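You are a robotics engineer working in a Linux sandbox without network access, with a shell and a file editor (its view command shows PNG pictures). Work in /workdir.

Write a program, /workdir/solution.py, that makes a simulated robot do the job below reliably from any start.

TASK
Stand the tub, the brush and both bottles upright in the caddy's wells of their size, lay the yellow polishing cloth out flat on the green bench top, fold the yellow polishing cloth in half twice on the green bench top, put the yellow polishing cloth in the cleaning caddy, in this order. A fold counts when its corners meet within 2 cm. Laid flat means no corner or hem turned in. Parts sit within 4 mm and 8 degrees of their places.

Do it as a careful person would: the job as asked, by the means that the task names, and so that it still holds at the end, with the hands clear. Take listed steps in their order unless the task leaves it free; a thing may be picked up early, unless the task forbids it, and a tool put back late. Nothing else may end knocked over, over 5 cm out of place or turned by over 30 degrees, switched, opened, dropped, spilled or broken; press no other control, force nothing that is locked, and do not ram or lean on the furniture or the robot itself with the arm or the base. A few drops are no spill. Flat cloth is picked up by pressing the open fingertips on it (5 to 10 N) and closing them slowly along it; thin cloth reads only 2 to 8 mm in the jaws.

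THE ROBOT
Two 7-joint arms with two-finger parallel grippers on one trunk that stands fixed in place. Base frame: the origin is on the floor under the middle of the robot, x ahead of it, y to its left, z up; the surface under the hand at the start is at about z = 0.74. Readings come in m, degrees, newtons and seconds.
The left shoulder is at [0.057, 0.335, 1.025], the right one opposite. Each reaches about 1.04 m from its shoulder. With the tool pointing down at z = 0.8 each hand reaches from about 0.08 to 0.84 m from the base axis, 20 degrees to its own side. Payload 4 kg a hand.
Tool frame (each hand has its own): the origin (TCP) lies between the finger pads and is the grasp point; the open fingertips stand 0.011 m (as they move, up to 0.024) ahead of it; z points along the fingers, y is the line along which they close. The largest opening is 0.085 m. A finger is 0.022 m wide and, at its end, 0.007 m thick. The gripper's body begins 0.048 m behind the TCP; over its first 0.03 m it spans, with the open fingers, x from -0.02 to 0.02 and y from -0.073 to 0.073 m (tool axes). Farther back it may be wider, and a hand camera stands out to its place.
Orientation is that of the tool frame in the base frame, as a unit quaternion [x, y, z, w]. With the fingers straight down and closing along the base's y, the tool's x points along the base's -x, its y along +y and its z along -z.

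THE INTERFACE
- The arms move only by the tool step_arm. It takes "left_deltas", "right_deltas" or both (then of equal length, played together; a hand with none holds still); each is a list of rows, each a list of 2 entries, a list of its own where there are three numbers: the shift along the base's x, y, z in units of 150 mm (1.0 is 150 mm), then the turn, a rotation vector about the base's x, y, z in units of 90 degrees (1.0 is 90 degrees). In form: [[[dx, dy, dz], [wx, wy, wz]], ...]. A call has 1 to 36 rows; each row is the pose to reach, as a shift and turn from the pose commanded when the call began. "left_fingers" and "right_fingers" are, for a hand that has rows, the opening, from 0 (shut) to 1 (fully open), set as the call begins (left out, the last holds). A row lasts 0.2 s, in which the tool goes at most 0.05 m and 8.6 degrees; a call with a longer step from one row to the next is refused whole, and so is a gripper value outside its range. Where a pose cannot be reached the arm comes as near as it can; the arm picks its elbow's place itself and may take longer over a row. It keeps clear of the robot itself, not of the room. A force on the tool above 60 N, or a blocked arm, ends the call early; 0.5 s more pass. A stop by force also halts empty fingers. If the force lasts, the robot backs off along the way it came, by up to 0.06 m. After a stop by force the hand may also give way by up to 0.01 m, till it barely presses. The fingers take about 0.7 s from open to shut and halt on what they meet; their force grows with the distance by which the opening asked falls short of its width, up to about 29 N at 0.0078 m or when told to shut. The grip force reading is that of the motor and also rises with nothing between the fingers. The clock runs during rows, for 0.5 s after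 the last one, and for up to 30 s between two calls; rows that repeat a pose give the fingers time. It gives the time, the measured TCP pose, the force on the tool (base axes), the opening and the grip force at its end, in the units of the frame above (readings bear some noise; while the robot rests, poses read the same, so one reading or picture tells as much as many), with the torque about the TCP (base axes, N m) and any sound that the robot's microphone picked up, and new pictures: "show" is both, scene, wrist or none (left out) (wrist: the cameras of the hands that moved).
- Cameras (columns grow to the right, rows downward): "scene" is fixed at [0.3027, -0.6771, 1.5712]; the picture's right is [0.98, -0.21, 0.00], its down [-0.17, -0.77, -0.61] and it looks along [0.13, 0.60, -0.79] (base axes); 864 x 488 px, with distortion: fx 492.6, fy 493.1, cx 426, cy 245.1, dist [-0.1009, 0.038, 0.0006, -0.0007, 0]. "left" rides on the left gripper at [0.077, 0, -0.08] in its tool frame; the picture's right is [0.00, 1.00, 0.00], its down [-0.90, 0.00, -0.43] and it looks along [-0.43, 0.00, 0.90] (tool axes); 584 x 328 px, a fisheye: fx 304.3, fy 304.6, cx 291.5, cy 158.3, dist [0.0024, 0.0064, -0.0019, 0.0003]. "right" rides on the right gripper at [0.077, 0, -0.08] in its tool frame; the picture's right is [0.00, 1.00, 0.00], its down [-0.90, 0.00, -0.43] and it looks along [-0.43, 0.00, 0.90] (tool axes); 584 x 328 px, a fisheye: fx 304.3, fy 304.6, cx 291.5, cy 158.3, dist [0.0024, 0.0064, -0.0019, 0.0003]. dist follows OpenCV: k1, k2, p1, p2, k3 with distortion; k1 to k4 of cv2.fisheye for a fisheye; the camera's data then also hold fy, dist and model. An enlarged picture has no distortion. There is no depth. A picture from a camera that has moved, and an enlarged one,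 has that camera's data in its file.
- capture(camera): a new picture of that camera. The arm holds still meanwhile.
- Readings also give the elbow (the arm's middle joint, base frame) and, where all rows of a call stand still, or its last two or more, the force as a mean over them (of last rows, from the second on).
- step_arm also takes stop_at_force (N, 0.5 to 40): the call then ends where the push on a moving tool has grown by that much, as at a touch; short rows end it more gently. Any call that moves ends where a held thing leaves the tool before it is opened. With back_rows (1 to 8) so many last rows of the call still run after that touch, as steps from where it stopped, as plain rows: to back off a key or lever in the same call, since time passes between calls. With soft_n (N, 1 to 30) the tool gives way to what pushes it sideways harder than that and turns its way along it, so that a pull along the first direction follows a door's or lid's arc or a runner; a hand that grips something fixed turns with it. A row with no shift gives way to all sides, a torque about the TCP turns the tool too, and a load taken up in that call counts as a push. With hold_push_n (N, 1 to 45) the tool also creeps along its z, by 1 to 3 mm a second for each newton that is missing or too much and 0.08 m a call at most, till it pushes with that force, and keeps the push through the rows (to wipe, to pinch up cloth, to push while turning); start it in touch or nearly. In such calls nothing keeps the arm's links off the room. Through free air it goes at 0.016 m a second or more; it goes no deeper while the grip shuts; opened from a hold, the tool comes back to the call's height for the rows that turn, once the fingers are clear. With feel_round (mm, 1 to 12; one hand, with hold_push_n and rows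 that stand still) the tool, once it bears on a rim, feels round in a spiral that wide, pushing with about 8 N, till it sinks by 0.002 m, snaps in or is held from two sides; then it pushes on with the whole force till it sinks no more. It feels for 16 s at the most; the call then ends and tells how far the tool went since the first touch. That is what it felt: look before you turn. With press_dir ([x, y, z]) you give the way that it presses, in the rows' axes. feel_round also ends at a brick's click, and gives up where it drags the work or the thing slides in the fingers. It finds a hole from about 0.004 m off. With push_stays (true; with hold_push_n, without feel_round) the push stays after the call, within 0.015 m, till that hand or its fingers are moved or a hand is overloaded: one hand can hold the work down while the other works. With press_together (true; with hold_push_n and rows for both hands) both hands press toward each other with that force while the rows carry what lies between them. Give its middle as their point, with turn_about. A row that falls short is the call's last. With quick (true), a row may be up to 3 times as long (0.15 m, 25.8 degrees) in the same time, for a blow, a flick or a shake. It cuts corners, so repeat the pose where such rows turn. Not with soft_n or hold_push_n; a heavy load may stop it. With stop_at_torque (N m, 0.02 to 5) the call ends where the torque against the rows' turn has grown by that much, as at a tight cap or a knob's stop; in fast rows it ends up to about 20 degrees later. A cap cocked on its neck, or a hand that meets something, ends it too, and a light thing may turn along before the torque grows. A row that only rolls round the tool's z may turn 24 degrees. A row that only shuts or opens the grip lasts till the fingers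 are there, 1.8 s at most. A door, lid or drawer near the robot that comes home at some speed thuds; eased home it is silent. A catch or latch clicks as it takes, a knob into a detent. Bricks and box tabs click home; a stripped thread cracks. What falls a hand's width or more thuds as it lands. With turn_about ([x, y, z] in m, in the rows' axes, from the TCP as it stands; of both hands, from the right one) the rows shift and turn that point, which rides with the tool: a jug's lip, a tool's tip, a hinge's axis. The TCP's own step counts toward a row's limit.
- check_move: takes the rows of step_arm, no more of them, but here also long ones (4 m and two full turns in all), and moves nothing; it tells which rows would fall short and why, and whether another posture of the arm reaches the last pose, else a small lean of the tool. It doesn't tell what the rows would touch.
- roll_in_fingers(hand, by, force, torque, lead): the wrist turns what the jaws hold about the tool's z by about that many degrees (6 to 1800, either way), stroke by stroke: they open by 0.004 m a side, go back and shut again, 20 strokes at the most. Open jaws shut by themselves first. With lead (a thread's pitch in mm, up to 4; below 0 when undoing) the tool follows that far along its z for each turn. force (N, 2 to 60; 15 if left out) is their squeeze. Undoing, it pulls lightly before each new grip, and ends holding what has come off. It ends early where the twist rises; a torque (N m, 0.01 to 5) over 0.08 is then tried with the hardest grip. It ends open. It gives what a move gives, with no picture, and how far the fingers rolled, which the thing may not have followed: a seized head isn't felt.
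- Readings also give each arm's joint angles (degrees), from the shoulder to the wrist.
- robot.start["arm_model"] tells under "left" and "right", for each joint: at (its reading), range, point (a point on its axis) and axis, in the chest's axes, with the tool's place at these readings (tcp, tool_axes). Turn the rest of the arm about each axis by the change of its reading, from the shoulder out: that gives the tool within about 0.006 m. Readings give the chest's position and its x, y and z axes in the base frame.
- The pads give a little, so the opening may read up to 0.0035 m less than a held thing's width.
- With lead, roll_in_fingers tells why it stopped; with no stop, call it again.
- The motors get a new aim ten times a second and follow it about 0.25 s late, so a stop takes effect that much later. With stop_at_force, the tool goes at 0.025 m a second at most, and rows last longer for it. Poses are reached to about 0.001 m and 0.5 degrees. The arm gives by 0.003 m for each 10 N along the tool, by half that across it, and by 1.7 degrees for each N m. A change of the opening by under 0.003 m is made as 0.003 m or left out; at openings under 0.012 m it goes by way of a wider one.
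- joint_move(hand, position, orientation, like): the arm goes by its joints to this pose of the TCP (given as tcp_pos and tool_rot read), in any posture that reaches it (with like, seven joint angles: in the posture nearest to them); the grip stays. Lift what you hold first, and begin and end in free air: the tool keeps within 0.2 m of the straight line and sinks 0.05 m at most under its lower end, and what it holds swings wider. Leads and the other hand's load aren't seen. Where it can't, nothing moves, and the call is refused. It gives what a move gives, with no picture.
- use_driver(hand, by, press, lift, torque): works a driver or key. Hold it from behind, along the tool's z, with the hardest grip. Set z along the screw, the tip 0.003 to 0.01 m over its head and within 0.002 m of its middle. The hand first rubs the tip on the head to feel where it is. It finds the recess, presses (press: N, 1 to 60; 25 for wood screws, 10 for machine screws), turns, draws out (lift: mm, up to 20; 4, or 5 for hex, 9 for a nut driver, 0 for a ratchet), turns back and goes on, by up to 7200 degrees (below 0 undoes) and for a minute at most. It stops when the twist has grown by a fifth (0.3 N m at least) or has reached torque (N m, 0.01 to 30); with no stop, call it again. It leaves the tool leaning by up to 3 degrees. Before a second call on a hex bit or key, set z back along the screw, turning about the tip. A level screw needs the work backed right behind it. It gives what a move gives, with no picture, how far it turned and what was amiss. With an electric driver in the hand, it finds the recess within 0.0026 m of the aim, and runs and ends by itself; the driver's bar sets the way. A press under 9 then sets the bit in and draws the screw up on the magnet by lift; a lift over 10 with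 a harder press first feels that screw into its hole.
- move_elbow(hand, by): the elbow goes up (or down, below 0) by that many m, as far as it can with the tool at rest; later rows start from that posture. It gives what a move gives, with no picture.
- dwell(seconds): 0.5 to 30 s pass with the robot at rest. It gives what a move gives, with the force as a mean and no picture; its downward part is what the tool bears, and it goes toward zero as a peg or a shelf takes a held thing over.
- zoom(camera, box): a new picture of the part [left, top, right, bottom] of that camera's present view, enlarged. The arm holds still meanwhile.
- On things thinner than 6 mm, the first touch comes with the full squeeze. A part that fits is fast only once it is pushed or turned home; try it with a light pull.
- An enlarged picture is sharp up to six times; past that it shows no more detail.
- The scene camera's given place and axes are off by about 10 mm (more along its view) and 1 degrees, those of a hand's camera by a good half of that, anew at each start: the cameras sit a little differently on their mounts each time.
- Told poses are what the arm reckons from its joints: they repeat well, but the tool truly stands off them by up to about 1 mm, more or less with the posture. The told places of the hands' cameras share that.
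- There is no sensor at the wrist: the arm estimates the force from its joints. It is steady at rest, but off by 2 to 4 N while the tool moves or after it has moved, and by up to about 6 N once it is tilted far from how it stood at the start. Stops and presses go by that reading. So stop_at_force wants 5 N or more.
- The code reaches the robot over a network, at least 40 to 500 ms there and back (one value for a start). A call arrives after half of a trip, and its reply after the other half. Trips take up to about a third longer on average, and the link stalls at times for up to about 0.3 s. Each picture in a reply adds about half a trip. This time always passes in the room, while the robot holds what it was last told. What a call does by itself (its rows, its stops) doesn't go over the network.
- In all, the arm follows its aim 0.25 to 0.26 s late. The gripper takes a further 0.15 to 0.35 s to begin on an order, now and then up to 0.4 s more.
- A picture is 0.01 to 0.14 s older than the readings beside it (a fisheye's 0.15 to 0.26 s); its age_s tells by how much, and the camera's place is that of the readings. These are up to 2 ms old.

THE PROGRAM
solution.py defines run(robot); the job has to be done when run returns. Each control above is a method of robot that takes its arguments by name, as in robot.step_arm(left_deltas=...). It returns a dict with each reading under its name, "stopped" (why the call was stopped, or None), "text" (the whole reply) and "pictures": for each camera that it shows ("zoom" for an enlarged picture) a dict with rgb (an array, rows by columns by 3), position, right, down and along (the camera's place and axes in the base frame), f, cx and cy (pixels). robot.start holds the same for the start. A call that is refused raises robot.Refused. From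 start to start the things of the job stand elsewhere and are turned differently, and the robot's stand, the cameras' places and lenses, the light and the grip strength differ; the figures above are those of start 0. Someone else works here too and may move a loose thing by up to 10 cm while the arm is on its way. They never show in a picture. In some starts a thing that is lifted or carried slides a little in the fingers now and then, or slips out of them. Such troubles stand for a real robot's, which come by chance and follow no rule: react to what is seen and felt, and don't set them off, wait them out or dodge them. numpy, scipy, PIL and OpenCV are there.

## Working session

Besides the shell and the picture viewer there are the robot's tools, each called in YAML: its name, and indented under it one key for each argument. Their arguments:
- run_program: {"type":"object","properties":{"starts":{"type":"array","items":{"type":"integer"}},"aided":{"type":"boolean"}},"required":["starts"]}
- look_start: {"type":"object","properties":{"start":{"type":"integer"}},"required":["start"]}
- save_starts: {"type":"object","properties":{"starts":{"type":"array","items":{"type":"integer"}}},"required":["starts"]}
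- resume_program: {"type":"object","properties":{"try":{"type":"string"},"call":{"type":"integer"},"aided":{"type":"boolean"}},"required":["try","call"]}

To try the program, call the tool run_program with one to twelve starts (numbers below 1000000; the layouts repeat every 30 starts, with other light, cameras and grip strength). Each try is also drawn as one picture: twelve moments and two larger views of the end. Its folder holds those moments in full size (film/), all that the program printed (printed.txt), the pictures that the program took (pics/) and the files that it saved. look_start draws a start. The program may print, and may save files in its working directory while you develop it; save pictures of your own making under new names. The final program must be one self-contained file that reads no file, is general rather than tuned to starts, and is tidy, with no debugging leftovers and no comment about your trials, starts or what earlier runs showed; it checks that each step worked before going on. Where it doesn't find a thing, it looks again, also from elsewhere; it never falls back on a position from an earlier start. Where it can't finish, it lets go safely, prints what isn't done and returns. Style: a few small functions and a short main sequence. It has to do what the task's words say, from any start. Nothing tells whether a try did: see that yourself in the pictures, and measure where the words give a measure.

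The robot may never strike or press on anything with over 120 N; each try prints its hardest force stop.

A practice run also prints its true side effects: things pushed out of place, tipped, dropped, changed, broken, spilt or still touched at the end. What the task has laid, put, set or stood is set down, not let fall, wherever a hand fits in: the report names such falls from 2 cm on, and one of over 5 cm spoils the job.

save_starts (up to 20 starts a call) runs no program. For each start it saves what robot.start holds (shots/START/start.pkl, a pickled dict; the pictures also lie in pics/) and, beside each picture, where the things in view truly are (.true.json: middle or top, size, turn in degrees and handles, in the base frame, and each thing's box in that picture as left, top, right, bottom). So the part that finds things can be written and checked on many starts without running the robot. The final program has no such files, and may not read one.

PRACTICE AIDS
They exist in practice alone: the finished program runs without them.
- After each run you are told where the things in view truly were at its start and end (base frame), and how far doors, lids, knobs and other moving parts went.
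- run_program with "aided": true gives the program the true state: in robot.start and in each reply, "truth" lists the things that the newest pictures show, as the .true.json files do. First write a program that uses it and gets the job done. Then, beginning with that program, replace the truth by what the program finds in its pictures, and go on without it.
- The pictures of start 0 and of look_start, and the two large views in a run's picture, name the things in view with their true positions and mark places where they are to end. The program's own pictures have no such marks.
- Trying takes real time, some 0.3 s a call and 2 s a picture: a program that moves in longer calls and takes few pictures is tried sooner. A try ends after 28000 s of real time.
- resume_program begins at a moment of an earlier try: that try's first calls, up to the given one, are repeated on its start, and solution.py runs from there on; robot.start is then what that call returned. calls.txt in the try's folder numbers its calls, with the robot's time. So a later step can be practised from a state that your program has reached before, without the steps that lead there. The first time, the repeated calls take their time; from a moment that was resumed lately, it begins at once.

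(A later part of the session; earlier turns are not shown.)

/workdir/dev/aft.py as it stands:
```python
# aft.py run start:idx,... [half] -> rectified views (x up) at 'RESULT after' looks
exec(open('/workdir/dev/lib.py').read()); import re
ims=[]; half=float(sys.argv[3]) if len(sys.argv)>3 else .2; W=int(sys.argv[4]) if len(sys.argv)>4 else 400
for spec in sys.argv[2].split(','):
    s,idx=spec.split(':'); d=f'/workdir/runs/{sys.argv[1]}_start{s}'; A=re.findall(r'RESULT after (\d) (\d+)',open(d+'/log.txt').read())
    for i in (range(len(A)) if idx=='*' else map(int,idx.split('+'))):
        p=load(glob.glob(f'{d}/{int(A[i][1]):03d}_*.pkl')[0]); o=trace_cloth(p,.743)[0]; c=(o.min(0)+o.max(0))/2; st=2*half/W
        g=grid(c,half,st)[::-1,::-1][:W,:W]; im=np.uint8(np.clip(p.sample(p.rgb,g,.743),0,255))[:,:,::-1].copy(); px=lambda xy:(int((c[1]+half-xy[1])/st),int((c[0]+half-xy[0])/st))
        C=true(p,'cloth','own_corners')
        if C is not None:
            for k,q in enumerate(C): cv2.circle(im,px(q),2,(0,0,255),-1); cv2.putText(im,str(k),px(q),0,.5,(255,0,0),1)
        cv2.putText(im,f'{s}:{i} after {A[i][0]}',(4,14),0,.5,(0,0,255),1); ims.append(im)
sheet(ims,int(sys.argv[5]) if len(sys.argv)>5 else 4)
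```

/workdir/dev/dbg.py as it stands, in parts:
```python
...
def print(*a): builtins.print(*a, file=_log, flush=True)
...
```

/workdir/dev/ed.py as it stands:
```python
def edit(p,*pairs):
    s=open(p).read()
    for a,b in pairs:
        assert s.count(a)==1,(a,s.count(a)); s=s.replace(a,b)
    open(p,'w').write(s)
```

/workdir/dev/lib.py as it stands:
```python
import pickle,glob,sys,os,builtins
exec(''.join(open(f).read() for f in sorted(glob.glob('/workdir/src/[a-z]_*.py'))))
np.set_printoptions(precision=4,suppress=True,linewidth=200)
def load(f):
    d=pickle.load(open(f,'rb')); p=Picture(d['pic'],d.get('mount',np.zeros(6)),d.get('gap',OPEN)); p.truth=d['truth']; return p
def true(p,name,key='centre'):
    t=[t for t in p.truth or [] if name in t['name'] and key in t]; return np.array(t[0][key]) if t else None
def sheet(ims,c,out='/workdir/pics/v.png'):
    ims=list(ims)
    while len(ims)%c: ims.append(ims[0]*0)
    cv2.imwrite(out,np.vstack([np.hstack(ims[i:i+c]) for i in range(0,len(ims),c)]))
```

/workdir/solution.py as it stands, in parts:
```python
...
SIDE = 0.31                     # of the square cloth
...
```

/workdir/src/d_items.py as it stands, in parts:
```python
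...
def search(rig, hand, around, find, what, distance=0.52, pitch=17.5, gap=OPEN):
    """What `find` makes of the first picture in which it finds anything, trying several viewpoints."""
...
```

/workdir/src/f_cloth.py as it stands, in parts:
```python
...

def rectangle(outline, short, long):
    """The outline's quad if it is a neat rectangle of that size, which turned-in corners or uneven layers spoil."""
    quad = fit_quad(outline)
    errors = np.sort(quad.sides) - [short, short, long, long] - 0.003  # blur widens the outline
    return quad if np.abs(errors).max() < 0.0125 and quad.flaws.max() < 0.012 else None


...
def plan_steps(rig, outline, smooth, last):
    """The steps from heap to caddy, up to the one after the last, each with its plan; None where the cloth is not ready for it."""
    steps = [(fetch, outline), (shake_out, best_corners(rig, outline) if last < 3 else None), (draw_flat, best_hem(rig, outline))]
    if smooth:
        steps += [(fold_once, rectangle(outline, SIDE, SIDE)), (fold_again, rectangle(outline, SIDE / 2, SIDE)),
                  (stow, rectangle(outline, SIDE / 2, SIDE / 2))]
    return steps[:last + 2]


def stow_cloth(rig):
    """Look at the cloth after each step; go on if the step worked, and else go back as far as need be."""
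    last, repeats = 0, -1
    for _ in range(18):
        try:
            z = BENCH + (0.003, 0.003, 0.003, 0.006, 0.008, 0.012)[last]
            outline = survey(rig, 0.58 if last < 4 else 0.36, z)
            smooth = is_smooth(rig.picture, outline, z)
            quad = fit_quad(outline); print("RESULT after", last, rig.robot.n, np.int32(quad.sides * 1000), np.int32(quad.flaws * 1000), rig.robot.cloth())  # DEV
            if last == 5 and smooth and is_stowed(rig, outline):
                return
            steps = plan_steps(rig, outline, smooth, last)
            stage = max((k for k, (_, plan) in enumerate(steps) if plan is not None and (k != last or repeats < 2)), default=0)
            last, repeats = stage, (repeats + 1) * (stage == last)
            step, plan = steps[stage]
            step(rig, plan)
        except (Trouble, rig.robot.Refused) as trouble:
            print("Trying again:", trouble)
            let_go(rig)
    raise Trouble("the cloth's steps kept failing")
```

View /workdir/pics/v.png

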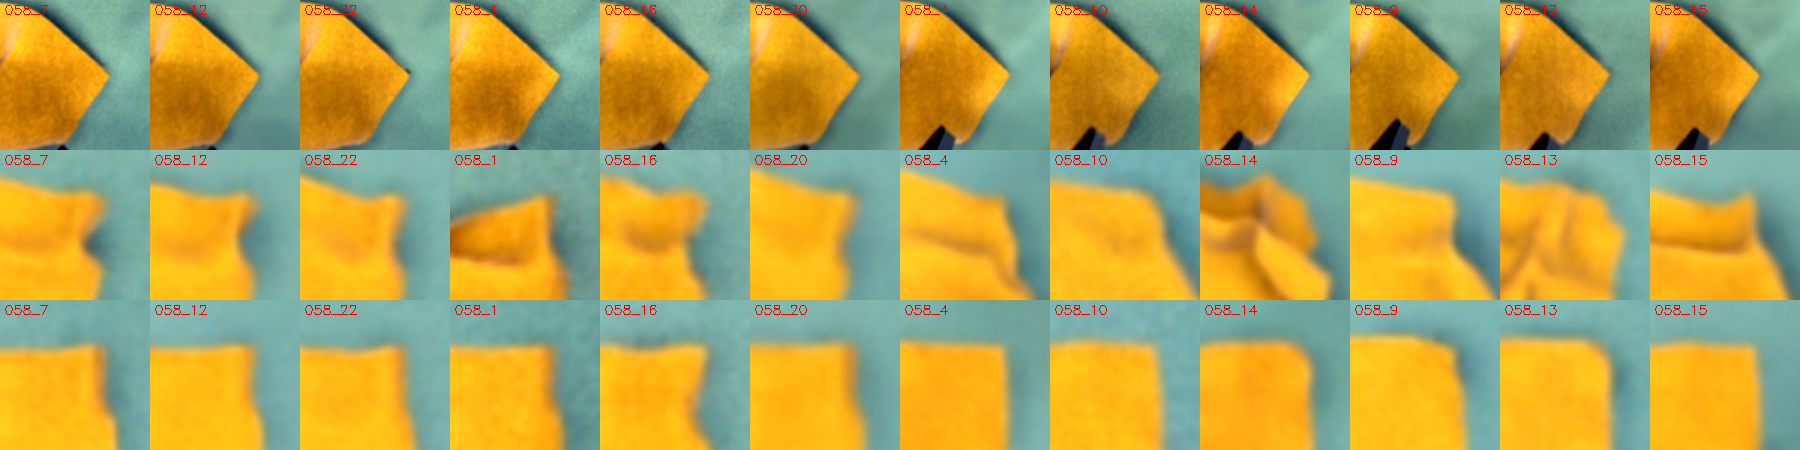

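```bash
cd /workdir; cat > dev/t_fb.py <<'E'
import re,glob,sys,numpy as np
for r in sys.argv[1:]:
  for d in sorted(glob.glob(f'/workdir/runs/{r}_start*'),key=lambda d:int(d.split('start')[1])):
    T=open(d+'/log.txt').read(); i=T.find("['pinch', 'fold_again']")
    if i<0: continue
    g=eval(re.search(r'pinched (\[.*?\])',T[i:])[1]); a=re.search(r'RESULT after 4 \d+ (\[.*?\]) (\[.*?\])(?:.*edges (\[.*?\]) diag (\[.*?\]))?',T[i:]); rel=re.search(r'relief (\d+)',T[i:])
    n=len(re.findall('RESULT after 2',T[:i])); s=re.findall(r'RESULT after 3 \d+ (\[.*?\] \[.*?\])',T[:i])
    if a: print(f"{d.split('/')[-1].replace('start',''):8s}",n,s[-1],'gap %4.1f %4.1f'%(1000*g[0],1000*g[1]),a[1],a[2],rel and rel[1],max(eval(a[3])+eval(a[4])) if a[3] else '')
E
python3 dev/t_fb.py 051 052 054 055 056 057 058; python3 dev/aft.py 058 7:2+4,12:2+4,22:2+4,1:2+4,16:2+4,20:2+4 .19 300 6
```

```text
051_3    1 [156 312 155 320] [1 0 7 5] gap 10.8 10.3 [165 160 157 161] [10  2  5  2] None 16
051_4    1 [311 154 321 157] [1 6 4 2] gap  7.7  2.8 [157 158 158 157] [2 3 3 1] None 13
051_5    1 [312 155 319 157] [1 6 4 1] gap  5.5  5.3 [159 158 157 159] [2 3 2 2] None 14
051_6    1 [157 311 155 319] [1 1 7 5] gap  6.1  5.8 [160 156 156 157] [2 1 3 1] None 12
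051_10   1 [155 311 154 318] [1 1 5 7] gap  9.2 12.4 [160 157 155 156] [4 2 3 2] None 19
051_11   1 [156 313 154 318] [1 1 5 5] gap  6.7 10.8 [155 158 161 154] [2 5 2 2] None 14
051_14   1 [156 311 156 321] [1 1 9 5] gap  9.2  4.8 [163 157 156 160] [2 2 4 4] None 17
051_15   1 [156 310 155 320] [2 1 7 5] gap  7.8  2.2 [156 156 156 160] [1 2 3 1] None 16
051_17   1 [155 311 153 315] [1 1 4 5] gap  5.3  9.2 [165 155 155 157] [3 2 3 7] None 15
051_23   1 [157 315 156 319] [1 1 4 6] gap  4.9  4.6 [156 156 157 159] [1 2 3 2] None 12
051_24   1 [157 311 155 319] [1 1 5 5] gap  8.4 10.8 [154 158 158 160] [1 2 3 1] None 16
052_150  1 [310 154 317 154] [1 7 5 1] gap  5.6  3.9 [156 154 155 155] [2 2 3 2] None 
052_151  1 [157 312 155 318] [2 1 5 5] gap  7.2 10.8 [155 159 157 158] [2 2 3 1] None 
052_152  1 [157 312 154 320] [1 1 6 5] gap  4.8  2.4 [158 160 156 162] [5 3 3 1] None 
052_153  1 [313 154 318 156] [1 5 4 1] gap  5.4 11.6 [155 160 158 159] [2 2 2 2] None 
052_154  1 [156 313 154 318] [1 2 8 5] gap  5.2  3.2 [154 159 159 161] [2 2 3 3] None 
052_155  1 [311 154 320 157] [0 6 6 1] gap  5.3  7.6 [158 159 156 159] [3 2 4 2] None 
052_156  1 [156 311 155 317] [1 1 6 5] gap  7.6  3.6 [158 156 157 155] [1 1 3 3] None 
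052_157  1 [156 308 153 319] [2 2 8 7] gap  8.4 12.8 [158 155 156 161] [2 3 3 3] None 
052_158  1 [314 154 317 156] [1 5 5 1] gap  8.0  3.2 [158 159 157 153] [4 2 3 3] None 
052_159  1 [311 155 322 157] [1 6 7 2] gap  7.9  3.6 [165 159 156 157] [8 3 2 3] None 
052_160  1 [311 155 320 158] [ 1 10  5  1] gap  5.3  4.5 [162 159 159 162] [8 2 5 4] None 
052_161  2 [311 154 318 155] [1 9 3 2] gap  9.9  3.2 [158 157 157 161] [3 2 4 2] None 
054_3    2 [155 313 155 318] [2 1 7 7] gap  8.4 11.2 [158 159 162 164] [ 2  3 11  3] 12 26
054_4    1 [156 313 154 317] [2 1 8 7] gap  8.0 11.5 [158 157 159 164] [1 2 3 5] 10 22
054_7    1 [157 311 154 320] [1 1 6 5] gap  7.9  3.1 [158 156 156 158] [1 1 3 4] 11 12
054_10   1 [156 312 153 318] [2 1 6 7] gap 10.0  2.8 [165 157 156 157] [2 2 3 6] 10 15
054_11   1 [311 156 320 156] [1 6 7 2] gap  7.9  7.6 [160 156 158 162] [3 3 4 0] 10 14
054_14   1 [158 312 156 320] [1 1 7 5] gap  6.5 11.6 [158 159 158 164] [3 3 3 2] 9 15
054_15   1 [313 154 318 157] [1 5 5 1] gap  5.6  6.7 [159 159 156 157] [3 2 3 2] 9 15
054_17   1 [156 311 154 318] [1 1 5 7] gap  4.8  9.2 [161 155 156 159] [5 2 4 1] 9 16
054_18   1 [157 314 156 319] [1 1 6 4] gap  4.7  8.1 [157 157 158 163] [1 3 3 2] 11 33
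054_23   1 [158 315 155 319] [1 1 5 7] gap  5.6  4.9 [158 157 158 159] [1 2 3 3] 10 14
054_24   1 [310 155 319 157] [1 8 4 1] gap  6.0  4.8 [154 157 158 163] [2 2 3 3] 12 16
055_3    1 [313 155 320 156] [1 6 6 1] gap 12.4  3.2 [159 156 157 159] [1 1 5 3] 11 11
055_4    1 [157 312 155 318] [1 1 5 5] gap  7.3 10.9 [156 155 157 158] [0 3 2 1] 9 15
055_5    1 [157 311 155 320] [1 1 8 6] gap  4.0  3.3 [160 158 159 161] [4 3 5 3] 9 14
055_6    1 [156 311 153 321] [2 1 7 7] gap 12.2  6.1 [159 155 156 158] [2 1 4 2] 12 14
055_8    1 [156 311 153 316] [1 1 6 6] gap  5.6  3.6 [159 154 156 155] [1 2 3 3] 8 19
055_10   1 [157 313 154 317] [2 1 5 6] gap  6.0  5.2 [160 159 156 158] [4 2 4 2] 10 15
055_11   1 [157 313 155 320] [2 1 6 5] gap  5.3 12.0 [160 156 158 162] [5 3 3 3] 10 16
055_14   1 [158 310 155 320] [2 1 6 6] gap  4.1  4.4 [155 159 158 160] [1 2 3 2] 9 15
055_18   1 [311 155 321 157] [1 7 6 2] gap  9.6  3.1 [162 157 157 159] [2 2 4 5] 10 15
055_23   1 [156 307 156 319] [ 3  2  5 11] gap  9.5  2.8 [159 153 156 163] [3 1 2 5] 15 26
055_24   1 [157 310 155 319] [1 1 6 6] gap  3.6  3.2 [155 159 159 171] [8 3 7 3] 13 30
056_167  1 [156 313 155 318] [1 2 8 5] gap 11.6  9.2 [164 159 156 160] [9 2 4 2] 9 13
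056_168  1 [156 311 155 319] [1 1 5 6] gap  4.3  2.9 [159 158 156 159] [4 2 4 2] 8 12
056_173  1 [157 313 155 321] [2 0 6 5] gap  8.3  8.6 [161 159 158 160] [5 3 3 1] 11 15
056_174  1 [158 312 156 321] [1 1 7 6] gap 11.5 12.6 [154 158 159 161] [1 3 4 1] 11 15
056_175  1 [156 312 155 320] [1 1 8 5] gap 10.3  9.7 [156 158 157 157] [1 2 2 2] 11 16
056_176  1 [157 313 155 320] [2 1 8 4] gap 12.5 10.8 [160 160 158 160] [6 2 3 2] 11 14
056_178  1 [157 315 156 320] [1 1 6 4] gap  3.2  9.9 [158 160 157 159] [3 2 2 1] 11 18
056_179  1 [312 155 319 156] [1 6 4 1] gap  3.9  3.7 [165 157 158 161] [10  2  4  4] 10 16
056_183  1 [310 154 320 156] [1 7 6 2] gap 10.9  3.2 [162 155 155 158] [2 2 3 6] 12 14
056_186  1 [156 312 154 318] [1 1 6 4] gap  3.5  2.9 [156 157 156 158] [2 1 4 3] 12 12
056_190  1 [157 312 155 321] [1 1 7 6] gap  4.8  4.0 [165 159 157 159] [6 2 4 4] 9 12
057_217  3 [157 311 154 319] [1 1 7 8] gap  4.4  3.2 [169 157 155 160] [ 2  3  4 14] 11 
057_219  1 [312 156 321 157] [1 6 5 1] gap  8.7 11.6 [158 158 158 162] [3 3 4 1] 10 
057_222  2 [156 312 153 315] [ 1  3 10  6] gap  4.0  4.0 [157 156 156 163] [7 3 4 3] 9 
057_223  1 [156 312 155 320] [2 1 7 6] gap  3.2  4.3 [154 156 158 159] [2 1 2 4] 12 
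057_224  1 [157 310 155 321] [1 1 7 6] gap  7.5  9.2 [156 155 157 159] [1 3 2 2] 9 
057_225  1 [156 311 154 322] [ 1  1 10  4] gap  3.6 11.3 [160 159 155 161] [2 4 3 6] 20 
057_226  1 [155 313 154 318] [1 1 6 3] gap  6.0  3.2 [155 156 157 159] [1 3 2 2] 10 
057_229  1 [156 312 154 322] [2 1 7 5] gap  8.4  2.8 [166 158 156 159] [5 2 5 5] 9 
057_230  1 [311 154 319 156] [1 7 5 1] gap  7.6 11.2 [159 157 156 160] [4 3 3 2] 8 
057_231  1 [156 312 154 320] [1 1 7 4] gap  6.3 12.3 [162 158 155 158] [7 3 3 4] 10 
057_232  4 [155 308 156 312] [2 2 5 8] gap  4.3  2.4 [154 152 158 163] [1 1 3 4] 10 
057_237  5 [158 306 152 314] [2 7 6 5] gap  2.9 10.1 [157 163 155 164] [6 3 2 2] 37 
058_1    1 [155 311 154 321] [1 1 8 4] gap 11.6  3.2 [160 156 156 160] [5 2 3 3] 11 12
058_4    1 [157 311 155 317] [1 1 6 5] gap  8.0  8.4 [159 158 156 159] [4 2 3 2] 9 15
058_7    1 [155 312 154 319] [1 1 8 3] gap  5.3  3.1 [154 157 158 159] [1 2 3 1] 10 15
058_9    1 [155 310 155 316] [1 1 6 6] gap  3.3  3.3 [154 154 156 158] [1 3 3 4] 10 21
058_10   1 [157 312 154 317] [1 1 5 5] gap  5.6 12.0 [158 157 157 163] [3 2 4 2] 10 16
058_12   1 [156 311 154 318] [1 1 3 5] gap  3.2  3.2 [156 154 156 159] [1 2 2 4] 9 13
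058_13   3 [156 313 154 319] [2 1 6 4] gap  3.8 11.9 [153 154 159 156] [ 1  2  3 11] 41 125
058_14   3 [156 312 154 320] [1 1 7 5] gap 12.4  3.2 [160 160 157 159] [4 3 2 2] 9 19
058_15   1 [157 312 154 317] [2 1 6 5] gap  5.9  4.1 [160 159 155 157] [5 2 3 2] 9 12
058_16   1 [311 154 320 155] [1 6 7 2] gap  4.9 11.0 [155 156 157 158] [2 3 3 2] 11 15
058_20   1 [308 154 320 156] [1 9 5 1] gap  5.6  2.7 [155 156 156 152] [1 3 2 1] 8 14
058_22   1 [310 155 320 157] [1 6 5 1] gap  7.6 10.8 [158 158 157 159] [4 2 2 1] 9 12
```

View /workdir/pics/v.png

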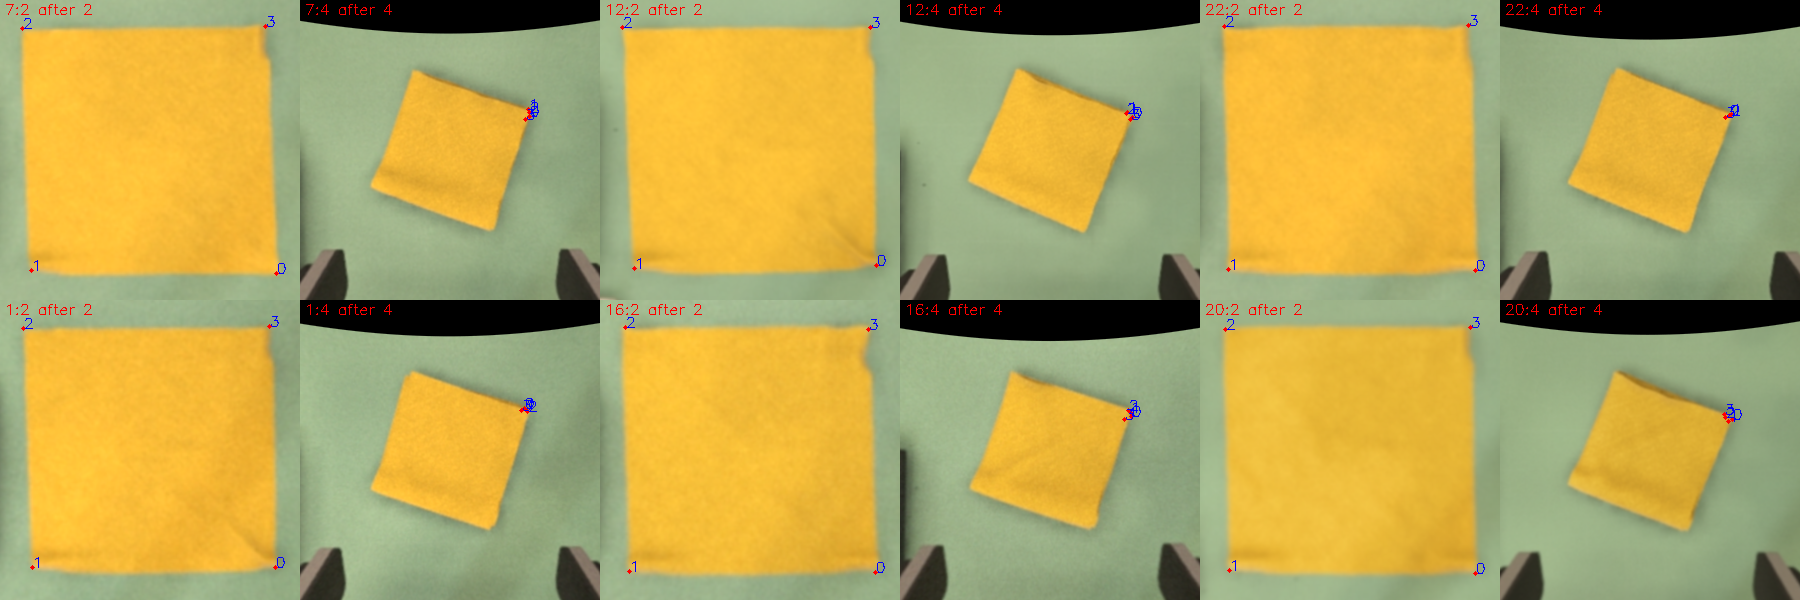

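```bash
cd /workdir && python3 - <<'E'
exec(open('dev/ed.py').read())
edit('src/f_cloth.py',
("def rectangle(outline, short, long):","def rectangle(outline, short, long, within):"),
("    return quad if np.abs(errors).max() < 0.0125 and quad.flaws.max() < 0.012 else None","    return quad if max(*np.abs(errors), *quad.flaws) < within else None"),
("[(fold_once, rectangle(outline, SIDE, SIDE)), (fold_again, rectangle(outline, SIDE / 2, SIDE)),\n                  (stow, rectangle(outline, SIDE / 2, SIDE / 2))]",
 "[(fold_once, rectangle(outline, SIDE, SIDE, 0.013)), (fold_again, rectangle(outline, SIDE / 2, SIDE, 0.015)),\n                  (stow, rectangle(outline, SIDE / 2, SIDE / 2, 0.016))]"),
("    for _ in range(18):\n        try:","    for turns_left in range(17, 0, -1):\n        try:"),
("            last, repeats = stage, (repeats + 1) * (stage == last)\n","            if turns_left <= 6 - stage:\n                break\n            last, repeats = stage, (repeats + 1) * (stage == last)\n"))
E
dev/build.sh && timeout 300 python3 dev/t_mock.py 2>&1 | tail -3; dev/build.sh final; grep -c "" solution.py; grep -n "DEV\|RESULT" solution.py; python3 -m pyflakes solution.py 2>&1 | head; awk 'length>140' solution.py | wc -l; ls runs/058_start7 | head -50 | tr '\n' ' '; head -c 900 runs/058_start7/calls.txt; ls runs/058_start7/pics | head -5; tail -62 solution.py
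```

```text
RESULT   in caddy [-36 -87] [109  89]
RESULT   pinched [0.003]
RESULT   pinched [0.003]
1048
python3.13: No module named pyflakes
3
001_search.pkl 002_search.pkl 003_sight_corner.pkl 004_search.pkl 005_search.pkl 006_search.pkl 007_search.pkl 008_search.pkl 009_sight_corner.pkl 010_sight_corner.pkl 011_search.pkl 012_search.pkl 013_search.pkl 014_stow.pkl 015_search.pkl 016_search.pkl 017_search.pkl calls.txt film film.png log.txt pics printed.txt solution.py 1 9.9 s joint_move
2 16.7 s joint_move
3 19.9 s joint_move
4 21.6 s step_arm
5 21.9 s capture
6 25.4 s joint_move
7 27.0 s step_arm
8 27.4 s capture
9 33.5 s step_arm
10 33.8 s capture
11 35.3 s step_arm
12 36.9 s step_arm
13 38.4 s step_arm
14 40.0 s step_arm
15 41.0 s step_arm
16 44.0 s step_arm
17 46.7 s step_arm
18 51.2 s step_arm
19 53.0 s step_arm
20 58.5 s step_arm
21 59.8 s step_arm
22 61.6 s step_arm
23 63.4 s step_arm
24 65.3 s step_arm
25 71.9 s joint_move
26 74.7 s joint_move
27 76.3 s step_arm
28 76.7 s capture
29 78.9 s joint_move
30 80.6 s step_arm
31 80.9 s capture
32 82.4 s joint_move
33 84.0 s step_arm
34 84.3 s capture
35 90.4 s step_arm
36 92.2 s step_arm
37 93.9 s step_arm
38 94.9 s step_arm
39 97.8 s step_arm
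40 104.5 s step_arm
41 105.7 s step_arm
42 107.6 s step_arm
43 108.9 s step_arm
44 110.7 s step_arm
45 114.2 s joint_move
46 120.9 s joint_move
47 123.0 s step000_left.json
000_left.png
000_right.json
000_right.png
000_scene.json
    """The outline's quad if it is a neat rectangle of that size, which turned-in corners or uneven layers spoil."""
    quad = fit_quad(outline)
    errors = np.sort(quad.sides) - [short, short, long, long] - 0.003  # blur widens the outline
    return quad if max(*np.abs(errors), *quad.flaws) < within else None


def is_stowed(rig, outline):
    locate_caddy(rig)
    return np.abs(rig.caddy.local(outline) - COMPARTMENT).max() < 0.125 and fit_quad(outline).sides.max() < SIDE / 2 + 0.05


def plan_steps(rig, outline, smooth, last):
    """The steps from heap to caddy, up to the one after the last, each with its plan; None where the cloth is not ready for it."""
    steps = [(fetch, outline), (shake_out, best_corners(rig, outline) if last < 3 else None), (draw_flat, best_hem(rig, outline))]
    if smooth:
        steps += [(fold_once, rectangle(outline, SIDE, SIDE, 0.013)), (fold_again, rectangle(outline, SIDE / 2, SIDE, 0.015)),
                  (stow, rectangle(outline, SIDE / 2, SIDE / 2, 0.016))]
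    return steps[:last + 2]


def stow_cloth(rig):
    """Look at the cloth after each step; go on if the step worked, and else go back as far as need be."""
    last, repeats = 0, -1
    for turns_left in range(17, 0, -1):
        try:
            z = BENCH + (0.003, 0.003, 0.003, 0.006, 0.008, 0.012)[last]
            outline = survey(rig, 0.58 if last < 4 else 0.36, z)
            smooth = is_smooth(rig.picture, outline, z)
            if last == 5 and smooth and is_stowed(rig, outline):
                return
            steps = plan_steps(rig, outline, smooth, last)
            stage = max((k for k, (_, plan) in enumerate(steps) if plan is not None and (k != last or repeats < 2)), default=0)
            if turns_left <= 6 - stage:
                break
            last, repeats = stage, (repeats + 1) * (stage == last)
            step, plan = steps[stage]
            step(rig, plan)
        except (Trouble, rig.robot.Refused) as trouble:
            print("Trying again:", trouble)
            let_go(rig)
    raise Trouble("the cloth's steps kept failing")


# ---------------------------------------------------------------- the job

def run(robot):
    rig = Rig(robot)
    to_do = ["standing the items in their wells", "laying out, folding and stowing the cloth"]
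    try:
        for hand in HANDS:
            rig.park(hand)
        for hand in HANDS[::-1]:
            calibrate(rig, hand)
        stow_items(rig)
        to_do.pop(0)
        stow_cloth(rig)
        print("The items stand in their wells and the folded cloth lies in the caddy.")
    except (Trouble, robot.Refused) as trouble:
        print(f"Not done: {'; '.join(to_do)} ({trouble}).")
    with suppress(Trouble, robot.Refused):
        let_go(rig)
        rig.rise()
```

```bash
cd /workdir && rm -rf src_059 && cp -r src src_059 && cp solution.py final_059.py
```

```text
(no output)
```

run_program:
  starts: [300,302,303,305,307,308,311,312,318,322,324,327]

```text
start 300: the program ran to its end; ended at 501 s after 209 calls; force stops 0; side effects: none; picture: runs/059_start300/film.png
truly, at the start (base frame, m): cleaning caddy middle [0.538, 0.09, 0.754], turned -91.0 degrees; green swab tub middle [0.362, 0.18, 0.78], turned -91.0 degrees; blue screen spray middle [0.361, 0.05, 0.792], turned -91.0 degrees; red keyboard brush middle [0.361, 0.112, 0.78], turned -91.0 degrees; orange dropper bottle middle [0.36, -0.008, 0.779], turned -91.0 degrees; yellow polishing cloth middle [0.495, -0.337, 0.759], its own corners [[0.562, -0.36, 0.741], [0.572, -0.266, 0.741], [0.405, -0.354, 0.741], [0.491, -0.463, 0.741]], 25% lying open; green bench top top [0.63, -0.355, 0.74], turned -90.0 degrees; cleaning caddy top [0.539, 0.124, 0.744], turned -91.0 degrees; bottle tray middle [0.361, 0.092, 0.744], turned -91.0 degrees
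truly, at the end (base frame, m): cleaning caddy middle [0.538, 0.088, 0.754], turned -91.0 degrees; green swab tub middle [0.611, -0.024, 0.78], turned -91.0 degrees; blue screen spray middle [0.547, -0.023, 0.792], turned -91.0 degrees; red keyboard brush middle [0.493, -0.021, 0.78], turned -91.0 degrees; orange dropper bottle middle [0.447, -0.019, 0.779], turned -91.0 degrees; yellow polishing cloth middle [0.572, 0.132, 0.751], its own corners [[0.639, 0.05, 0.756], [0.638, 0.053, 0.762], [0.639, 0.056, 0.766], [0.637, 0.055, 0.753]], 24% lying open; green bench top top [0.63, -0.355, 0.74], turned -90.0 degrees; cleaning caddy top [0.539, 0.122, 0.744], turned -91.0 degrees; bottle tray middle [0.361, 0.092, 0.744], turned -91.0 degrees
The items stand in their wells and the folded cloth lies in the caddy.

start 302: the program ran to its end; ended at 466 s after 196 calls; force stops 0; side effects: none; picture: runs/059_start302/film.png
truly, at the start (base frame, m): cleaning caddy middle [0.489, 0.108, 0.754], turned -89.0 degrees; green swab tub middle [0.318, 0.208, 0.78], turned -90.0 degrees; blue screen spray middle [0.318, 0.078, 0.792], turned -90.0 degrees; red keyboard brush middle [0.318, 0.14, 0.78], turned -90.0 degrees; orange dropper bottle middle [0.318, 0.02, 0.779], turned -90.0 degrees; yellow polishing cloth middle [0.445, -0.287, 0.759], its own corners [[0.512, -0.31, 0.741], [0.522, -0.216, 0.741], [0.355, -0.304, 0.741], [0.441, -0.413, 0.741]], 25% lying open; green bench top top [0.58, -0.305, 0.74], turned -90.0 degrees; cleaning caddy top [0.488, 0.142, 0.744], turned -89.0 degrees; bottle tray middle [0.318, 0.12, 0.744], turned -90.0 degrees
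truly, at the end (base frame, m): cleaning caddy middle [0.489, 0.108, 0.754], turned -89.0 degrees; green swab tub middle [0.566, 0.0, 0.78], turned -90.0 degrees; blue screen spray middle [0.502, -0.001, 0.792], turned -90.0 degrees; red keyboard brush middle [0.448, -0.002, 0.78], turned -90.0 degrees; orange dropper bottle middle [0.402, -0.002, 0.779], turned -90.0 degrees; yellow polishing cloth middle [0.526, 0.145, 0.752], its own corners [[0.59, 0.059, 0.752], [0.589, 0.062, 0.76], [0.583, 0.058, 0.76], [0.583, 0.062, 0.748]], 24% lying open; green bench top top [0.58, -0.305, 0.74], turned -90.0 degrees; cleaning caddy top [0.488, 0.142, 0.744], turned -89.0 degrees; bottle tray middle [0.318, 0.12, 0.744], turned -90.0 degrees
The items stand in their wells and the folded cloth lies in the caddy.

start 303: the program ran to its end; ended at 533 s after 204 calls; force stops 0; side effects: none; picture: runs/059_start303/film.png
truly, at the start (base frame, m): cleaning caddy middle [0.553, 0.17, 0.754], turned -91.0 degrees; green swab tub middle [0.357, 0.254, 0.78], turned -90.0 degrees; blue screen spray middle [0.357, 0.124, 0.792], turned -90.0 degrees; red keyboard brush middle [0.357, 0.186, 0.78], turned -90.0 degrees; orange dropper bottle middle [0.358, 0.066, 0.779], turned -90.0 degrees; yellow polishing cloth middle [0.495, -0.237, 0.759], its own corners [[0.562, -0.26, 0.741], [0.572, -0.166, 0.741], [0.405, -0.254, 0.741], [0.491, -0.363, 0.741]], 25% lying open; green bench top top [0.63, -0.255, 0.74], turned -90.0 degrees; cleaning caddy top [0.554, 0.204, 0.744], turned -91.0 degrees; bottle tray middle [0.357, 0.166, 0.744], turned -90.0 degrees
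truly, at the end (base frame, m): cleaning caddy middle [0.553, 0.17, 0.754], turned -91.0 degrees; green swab tub middle [0.627, 0.057, 0.78], turned -97.0 degrees; blue screen spray middle [0.564, 0.059, 0.792], turned -90.0 degrees; red keyboard brush middle [0.509, 0.061, 0.78], turned -90.0 degrees; orange dropper bottle middle [0.464, 0.062, 0.779], turned -90.0 degrees; yellow polishing cloth middle [0.59, 0.215, 0.751], its own corners [[0.654, 0.141, 0.769], [0.653, 0.152, 0.779], [0.652, 0.143, 0.771], [0.656, 0.147, 0.766]], 24% lying open; green bench top top [0.63, -0.255, 0.74], turned -90.0 degrees; cleaning caddy top [0.554, 0.204, 0.744], turned -91.0 degrees; bottle tray middle [0.357, 0.166, 0.744], turned -90.0 degrees
The items stand in their wells and the folded cloth lies in the caddy.

start 305: the program ran to its end; ended at 524 s after 193 calls; force stops 0; side effects: none; picture: runs/059_start305/film.png
truly, at the start (base frame, m): cleaning caddy middle [0.555, 0.17, 0.754], turned -90.0 degrees; green swab tub middle [0.361, 0.256, 0.78], turned -90.0 degrees; blue screen spray middle [0.361, 0.126, 0.792], turned -90.0 degrees; red keyboard brush middle [0.361, 0.188, 0.78], turned -90.0 degrees; orange dropper bottle middle [0.36, 0.068, 0.779], turned -90.0 degrees; yellow polishing cloth middle [0.495, -0.237, 0.759], its own corners [[0.562, -0.26, 0.741], [0.572, -0.166, 0.741], [0.405, -0.254, 0.741], [0.491, -0.363, 0.741]], 25% lying open; green bench top top [0.63, -0.255, 0.74], turned -90.0 degrees; cleaning caddy top [0.555, 0.204, 0.744], turned -90.0 degrees; bottle tray middle [0.361, 0.168, 0.744], turned -90.0 degrees
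truly, at the end (base frame, m): cleaning caddy middle [0.555, 0.17, 0.754], turned -90.0 degrees; green swab tub middle [0.631, 0.059, 0.78], turned -91.0 degrees; blue screen spray middle [0.567, 0.061, 0.792], turned -111.0 degrees; red keyboard brush middle [0.513, 0.06, 0.78], turned -91.0 degrees; orange dropper bottle middle [0.466, 0.059, 0.779], turned -91.0 degrees; yellow polishing cloth middle [0.594, 0.215, 0.751], its own corners [[0.657, 0.143, 0.772], [0.653, 0.15, 0.78], [0.653, 0.142, 0.771], [0.658, 0.147, 0.772]], 24% lying open; green bench top top [0.63, -0.255, 0.74], turned -90.0 degrees; cleaning caddy top [0.555, 0.204, 0.744], turned -90.0 degrees; bottle tray middle [0.361, 0.168, 0.744], turned -90.0 degrees
The items stand in their wells and the folded cloth lies in the caddy.

start 307: the program ran to its end; ended at 462 s after 201 calls; force stops 0; side effects: none; picture: runs/059_start307/film.png
truly, at the start (base frame, m): cleaning caddy middle [0.44, 0.168, 0.754], turned -88.0 degrees; green swab tub middle [0.268, 0.258, 0.78], turned -90.0 degrees; blue screen spray middle [0.268, 0.128, 0.792], turned -90.0 degrees; red keyboard brush middle [0.268, 0.19, 0.78], turned -90.0 degrees; orange dropper bottle middle [0.268, 0.07, 0.779], turned -90.0 degrees; yellow polishing cloth middle [0.395, -0.237, 0.759], its own corners [[0.462, -0.26, 0.741], [0.472, -0.166, 0.741], [0.305, -0.254, 0.741], [0.391, -0.363, 0.741]], 25% lying open; green bench top top [0.53, -0.255, 0.74], turned -90.0 degrees; cleaning caddy top [0.439, 0.202, 0.744], turned -88.0 degrees; bottle tray middle [0.268, 0.17, 0.744], turned -90.0 degrees
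truly, at the end (base frame, m): cleaning caddy middle [0.441, 0.167, 0.754], turned -88.0 degrees; green swab tub middle [0.521, 0.059, 0.78], turned -90.0 degrees; blue screen spray middle [0.457, 0.057, 0.792], turned -90.0 degrees; red keyboard brush middle [0.403, 0.055, 0.78], turned -90.0 degrees; orange dropper bottle middle [0.358, 0.055, 0.779], turned -90.0 degrees; yellow polishing cloth middle [0.481, 0.213, 0.752], its own corners [[0.541, 0.136, 0.763], [0.541, 0.139, 0.773], [0.538, 0.142, 0.772], [0.545, 0.138, 0.76]], 23% lying open; green bench top top [0.53, -0.255, 0.74], turned -90.0 degrees; cleaning caddy top [0.44, 0.201, 0.744], turned -88.0 degrees; bottle tray middle [0.268, 0.17, 0.744], turned -90.0 degrees
The items stand in their wells and the folded cloth lies in the caddy.

start 308: the program ran to its end; ended at 598 s after 219 calls; force stops 0; side effects: none; picture: runs/059_start308/film.png
truly, at the start (base frame, m): cleaning caddy middle [0.6, 0.162, 0.754], turned -90.0 degrees; green swab tub middle [0.403, 0.246, 0.78], turned -89.0 degrees; blue screen spray middle [0.404, 0.116, 0.792], turned -89.0 degrees; red keyboard brush middle [0.404, 0.178, 0.78], turned -89.0 degrees; orange dropper bottle middle [0.405, 0.058, 0.779], turned -89.0 degrees; yellow polishing cloth middle [0.545, -0.237, 0.759], its own corners [[0.612, -0.26, 0.741], [0.622, -0.166, 0.741], [0.455, -0.254, 0.741], [0.541, -0.363, 0.741]], 25% lying open; green bench top top [0.68, -0.255, 0.74], turned -90.0 degrees; cleaning caddy top [0.6, 0.196, 0.744], turned -90.0 degrees; bottle tray middle [0.404, 0.158, 0.744], turned -89.0 degrees
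truly, at the end (base frame, m): cleaning caddy middle [0.6, 0.162, 0.754], turned -90.0 degrees; green swab tub middle [0.677, 0.052, 0.78], turned -90.0 degrees; blue screen spray middle [0.613, 0.053, 0.792], turned -115.0 degrees; red keyboard brush middle [0.559, 0.052, 0.78], turned -90.0 degrees; orange dropper bottle middle [0.513, 0.053, 0.779], turned -89.0 degrees; yellow polishing cloth middle [0.638, 0.203, 0.752], its own corners [[0.702, 0.122, 0.759], [0.701, 0.121, 0.764], [0.698, 0.117, 0.758], [0.703, 0.132, 0.759]], 24% lying open; green bench top top [0.68, -0.255, 0.74], turned -90.0 degrees; cleaning caddy top [0.6, 0.196, 0.744], turned -90.0 degrees; bottle tray middle [0.404, 0.158, 0.744], turned -89.0 degrees
Trying again: stopped in row 5 (left hand): the held thing left the tool; the commanded pose is now the measured one
The items stand in their wells and the folded cloth lies in the caddy.

start 311: the program ran to its end; ended at 452 s after 193 calls; force stops 0; side effects: none; picture: runs/059_start311/film.png
truly, at the start (base frame, m): cleaning caddy middle [0.555, 0.22, 0.754], turned -90.0 degrees; green swab tub middle [0.363, 0.331, 0.78], turned -90.0 degrees; blue screen spray middle [0.362, 0.201, 0.792], turned -90.0 degrees; red keyboard brush middle [0.362, 0.263, 0.78], turned -90.0 degrees; orange dropper bottle middle [0.362, 0.143, 0.779], turned -90.0 degrees; yellow polishing cloth middle [0.495, -0.187, 0.759], its own corners [[0.562, -0.21, 0.741], [0.572, -0.116, 0.741], [0.405, -0.204, 0.741], [0.491, -0.313, 0.741]], 25% lying open; green bench top top [0.63, -0.205, 0.74], turned -90.0 degrees; cleaning caddy top [0.555, 0.254, 0.744], turned -90.0 degrees; bottle tray middle [0.362,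 0.243, 0.744], turned -90.0 degrees
truly, at the end (base frame, m): cleaning caddy middle [0.555, 0.22, 0.754], turned -90.0 degrees; green swab tub middle [0.631, 0.11, 0.78], turned -91.0 degrees; blue screen spray middle [0.567, 0.11, 0.792], turned -90.0 degrees; red keyboard brush middle [0.514, 0.11, 0.78], turned -95.0 degrees; orange dropper bottle middle [0.467, 0.11, 0.779], turned -91.0 degrees; yellow polishing cloth middle [0.595, 0.259, 0.752], its own corners [[0.658, 0.174, 0.756], [0.653, 0.174, 0.765], [0.657, 0.179, 0.77], [0.657, 0.182, 0.754]], 24% lying open; green bench top top [0.63, -0.205, 0.74], turned -90.0 degrees; cleaning caddy top [0.555, 0.254, 0.744], turned -90.0 degrees; bottle tray middle [0.362, 0.243, 0.744], turned -90.0 degrees
The items stand in their wells and the folded cloth lies in the caddy.

start 312: the program ran to its end; ended at 456 s after 202 calls; force stops 0; side effects: none; picture: runs/059_start312/film.png
truly, at the start (base frame, m): cleaning caddy middle [0.443, 0.207, 0.754], turned -91.0 degrees; green swab tub middle [0.257, 0.243, 0.78], turned -93.0 degrees; blue screen spray middle [0.25, 0.113, 0.792], turned -93.0 degrees; red keyboard brush middle [0.253, 0.175, 0.78], turned -93.0 degrees; orange dropper bottle middle [0.247, 0.055, 0.779], turned -93.0 degrees; yellow polishing cloth middle [0.395, -0.237, 0.759], its own corners [[0.462, -0.26, 0.741], [0.472, -0.166, 0.741], [0.305, -0.254, 0.741], [0.391, -0.363, 0.741]], 25% lying open; green bench top top [0.53, -0.255, 0.74], turned -90.0 degrees; cleaning caddy top [0.443, 0.241, 0.744], turned -91.0 degrees; bottle tray middle [0.252, 0.155, 0.744], turned -93.0 degrees
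truly, at the end (base frame, m): cleaning caddy middle [0.443, 0.207, 0.754], turned -91.0 degrees; green swab tub middle [0.516, 0.095, 0.78], turned -93.0 degrees; blue screen spray middle [0.452, 0.096, 0.792], turned -93.0 degrees; red keyboard brush middle [0.398, 0.098, 0.78], turned -93.0 degrees; orange dropper bottle middle [0.353, 0.098, 0.779], turned -93.0 degrees; yellow polishing cloth middle [0.483, 0.245, 0.752], its own corners [[0.544, 0.162, 0.755], [0.544, 0.161, 0.759], [0.543, 0.162, 0.761], [0.544, 0.166, 0.753]], 23% lying open; green bench top top [0.53, -0.255, 0.74], turned -90.0 degrees; cleaning caddy top [0.443, 0.241, 0.744], turned -91.0 degrees; bottle tray middle [0.252, 0.155, 0.744], turned -93.0 degrees
The items stand in their wells and the folded cloth lies in the caddy.

start 318: the program ran to its end; ended at 452 s after 199 calls; force stops 0; side effects: none; picture: runs/059_start318/film.png
truly, at the start (base frame, m): cleaning caddy middle [0.495, 0.184, 0.754], turned -93.0 degrees; green swab tub middle [0.319, 0.274, 0.78], turned -95.0 degrees; blue screen spray middle [0.308, 0.144, 0.792], turned -95.0 degrees; red keyboard brush middle [0.313, 0.206, 0.78], turned -95.0 degrees; orange dropper bottle middle [0.303, 0.086, 0.779], turned -95.0 degrees; yellow polishing cloth middle [0.445, -0.237, 0.759], its own corners [[0.512, -0.26, 0.741], [0.522, -0.166, 0.741], [0.355, -0.254, 0.741], [0.441, -0.363, 0.741]], 25% lying open; green bench top top [0.58, -0.255, 0.74], turned -90.0 degrees; cleaning caddy top [0.496, 0.218, 0.744], turned -93.0 degrees; bottle tray middle [0.312, 0.186, 0.744], turned -95.0 degrees
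truly, at the end (base frame, m): cleaning caddy middle [0.495, 0.184, 0.754], turned -93.0 degrees; green swab tub middle [0.565, 0.072, 0.78], turned -95.0 degrees; blue screen spray middle [0.502, 0.074, 0.792], turned -95.0 degrees; red keyboard brush middle [0.448, 0.076, 0.78], turned -95.0 degrees; orange dropper bottle middle [0.402, 0.078, 0.779], turned -95.0 degrees; yellow polishing cloth middle [0.539, 0.234, 0.753], its own corners [[0.597, 0.159, 0.771], [0.593, 0.162, 0.78], [0.596, 0.152, 0.768], [0.593, 0.184, 0.785]], 23% lying open; green bench top top [0.58, -0.255, 0.74], turned -90.0 degrees; cleaning caddy top [0.496, 0.218, 0.744], turned -93.0 degrees; bottle tray middle [0.312, 0.186, 0.744], turned -95.0 degrees
The items stand in their wells and the folded cloth lies in the caddy.

start 322: the program ran to its end; ended at 507 s after 202 calls; force stops 0; side effects: none; picture: runs/059_start322/film.png
truly, at the start (base frame, m): cleaning caddy middle [0.453, 0.162, 0.754], turned -90.0 degrees; green swab tub middle [0.269, 0.283, 0.78], turned -97.0 degrees; blue screen spray middle [0.254, 0.153, 0.792], turned -97.0 degrees; red keyboard brush middle [0.261, 0.215, 0.78], turned -97.0 degrees; orange dropper bottle middle [0.248, 0.096, 0.779], turned -97.0 degrees; yellow polishing cloth middle [0.395, -0.237, 0.759], its own corners [[0.462, -0.26, 0.741], [0.472, -0.166, 0.741], [0.305, -0.254, 0.741], [0.391, -0.363, 0.741]], 25% lying open; green bench top top [0.53, -0.255, 0.74], turned -90.0 degrees; cleaning caddy top [0.453, 0.196, 0.744], turned -90.0 degrees; bottle tray middle [0.259, 0.195, 0.744], turned -97.0 degrees
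truly, at the end (base frame, m): cleaning caddy middle [0.454, 0.162, 0.754], turned -90.0 degrees; green swab tub middle [0.531, 0.053, 0.78], turned -96.0 degrees; blue screen spray middle [0.467, 0.052, 0.792], turned -97.0 degrees; red keyboard brush middle [0.413, 0.051, 0.78], turned -97.0 degrees; orange dropper bottle middle [0.367, 0.052, 0.779], turned -97.0 degrees; yellow polishing cloth middle [0.493, 0.205, 0.752], its own corners [[0.556, 0.128, 0.764], [0.55, 0.132, 0.775], [0.551, 0.133, 0.765], [0.557, 0.134, 0.764]], 24% lying open; green bench top top [0.53, -0.255, 0.74], turned -90.0 degrees; cleaning caddy top [0.454, 0.196, 0.744], turned -90.0 degrees; bottle tray middle [0.259, 0.195, 0.744], turned -97.0 degrees
The items stand in their wells and the folded cloth lies in the caddy.

start 324: the program ran to its end; ended at 483 s after 196 calls; force stops 0; side effects: none; picture: runs/059_start324/film.png
truly, at the start (base frame, m): cleaning caddy middle [0.54, 0.059, 0.754], turned -89.0 degrees; green swab tub middle [0.352, 0.177, 0.78], turned -89.0 degrees; blue screen spray middle [0.354, 0.047, 0.792], turned -89.0 degrees; red keyboard brush middle [0.353, 0.109, 0.78], turned -89.0 degrees; orange dropper bottle middle [0.355, -0.011, 0.779], turned -89.0 degrees; yellow polishing cloth middle [0.495, -0.337, 0.759], its own corners [[0.562, -0.36, 0.741], [0.572, -0.266, 0.741], [0.405, -0.354, 0.741], [0.491, -0.463, 0.741]], 25% lying open; green bench top top [0.63, -0.355, 0.74], turned -90.0 degrees; cleaning caddy top [0.54, 0.093, 0.744], turned -89.0 degrees; bottle tray middle [0.353, 0.089, 0.744], turned -89.0 degrees
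truly, at the end (base frame, m): cleaning caddy middle [0.54, 0.059, 0.754], turned -89.0 degrees; green swab tub middle [0.617, -0.051, 0.78], turned -89.0 degrees; blue screen spray middle [0.554, -0.052, 0.792], turned -89.0 degrees; red keyboard brush middle [0.499, -0.052, 0.78], turned -96.0 degrees; orange dropper bottle middle [0.454, -0.053, 0.779], turned -97.0 degrees; yellow polishing cloth middle [0.585, 0.099, 0.752], its own corners [[0.642, 0.026, 0.776], [0.641, 0.026, 0.778], [0.643, 0.019, 0.766], [0.644, 0.029, 0.774]], 23% lying open; green bench top top [0.63, -0.355, 0.74], turned -90.0 degrees; cleaning caddy top [0.54, 0.093, 0.744], turned -89.0 degrees; bottle tray middle [0.353, 0.089, 0.744], turned -89.0 degrees
The items stand in their wells and the folded cloth lies in the caddy.

start 327: the program ran to its end; ended at 461 s after 196 calls; force stops 0; side effects: none; picture: runs/059_start327/film.png
truly, at the start (base frame, m): cleaning caddy middle [0.45, 0.105, 0.754], turned -90.0 degrees; green swab tub middle [0.277, 0.22, 0.78], turned -91.0 degrees; blue screen spray middle [0.276, 0.09, 0.792], turned -91.0 degrees; red keyboard brush middle [0.276, 0.152, 0.78], turned -91.0 degrees; orange dropper bottle middle [0.275, 0.032, 0.779], turned -91.0 degrees; yellow polishing cloth middle [0.395, -0.287, 0.759], its own corners [[0.462, -0.31, 0.741], [0.472, -0.216, 0.741], [0.305, -0.304, 0.741], [0.391, -0.413, 0.741]], 25% lying open; green bench top top [0.53, -0.305, 0.74], turned -90.0 degrees; cleaning caddy top [0.45, 0.139, 0.744], turned -90.0 degrees; bottle tray middle [0.276, 0.132, 0.744], turned -91.0 degrees
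truly, at the end (base frame, m): cleaning caddy middle [0.45, 0.105, 0.754], turned -90.0 degrees; green swab tub middle [0.527, -0.005, 0.78], turned -91.0 degrees; blue screen spray middle [0.463, -0.005, 0.792], turned -91.0 degrees; red keyboard brush middle [0.408, -0.005, 0.78], turned -90.0 degrees; orange dropper bottle middle [0.363, -0.006, 0.779], turned -91.0 degrees; yellow polishing cloth middle [0.484, 0.148, 0.752], its own corners [[0.547, 0.076, 0.753], [0.555, 0.077, 0.773], [0.553, 0.075, 0.77], [0.546, 0.068, 0.751]], 23% lying open; green bench top top [0.53, -0.305, 0.74], turned -90.0 degrees; cleaning caddy top [0.45, 0.139, 0.744], turned -90.0 degrees; bottle tray middle [0.276, 0.132, 0.744], turned -91.0 degrees
The items stand in their wells and the folded cloth lies in the caddy.
```

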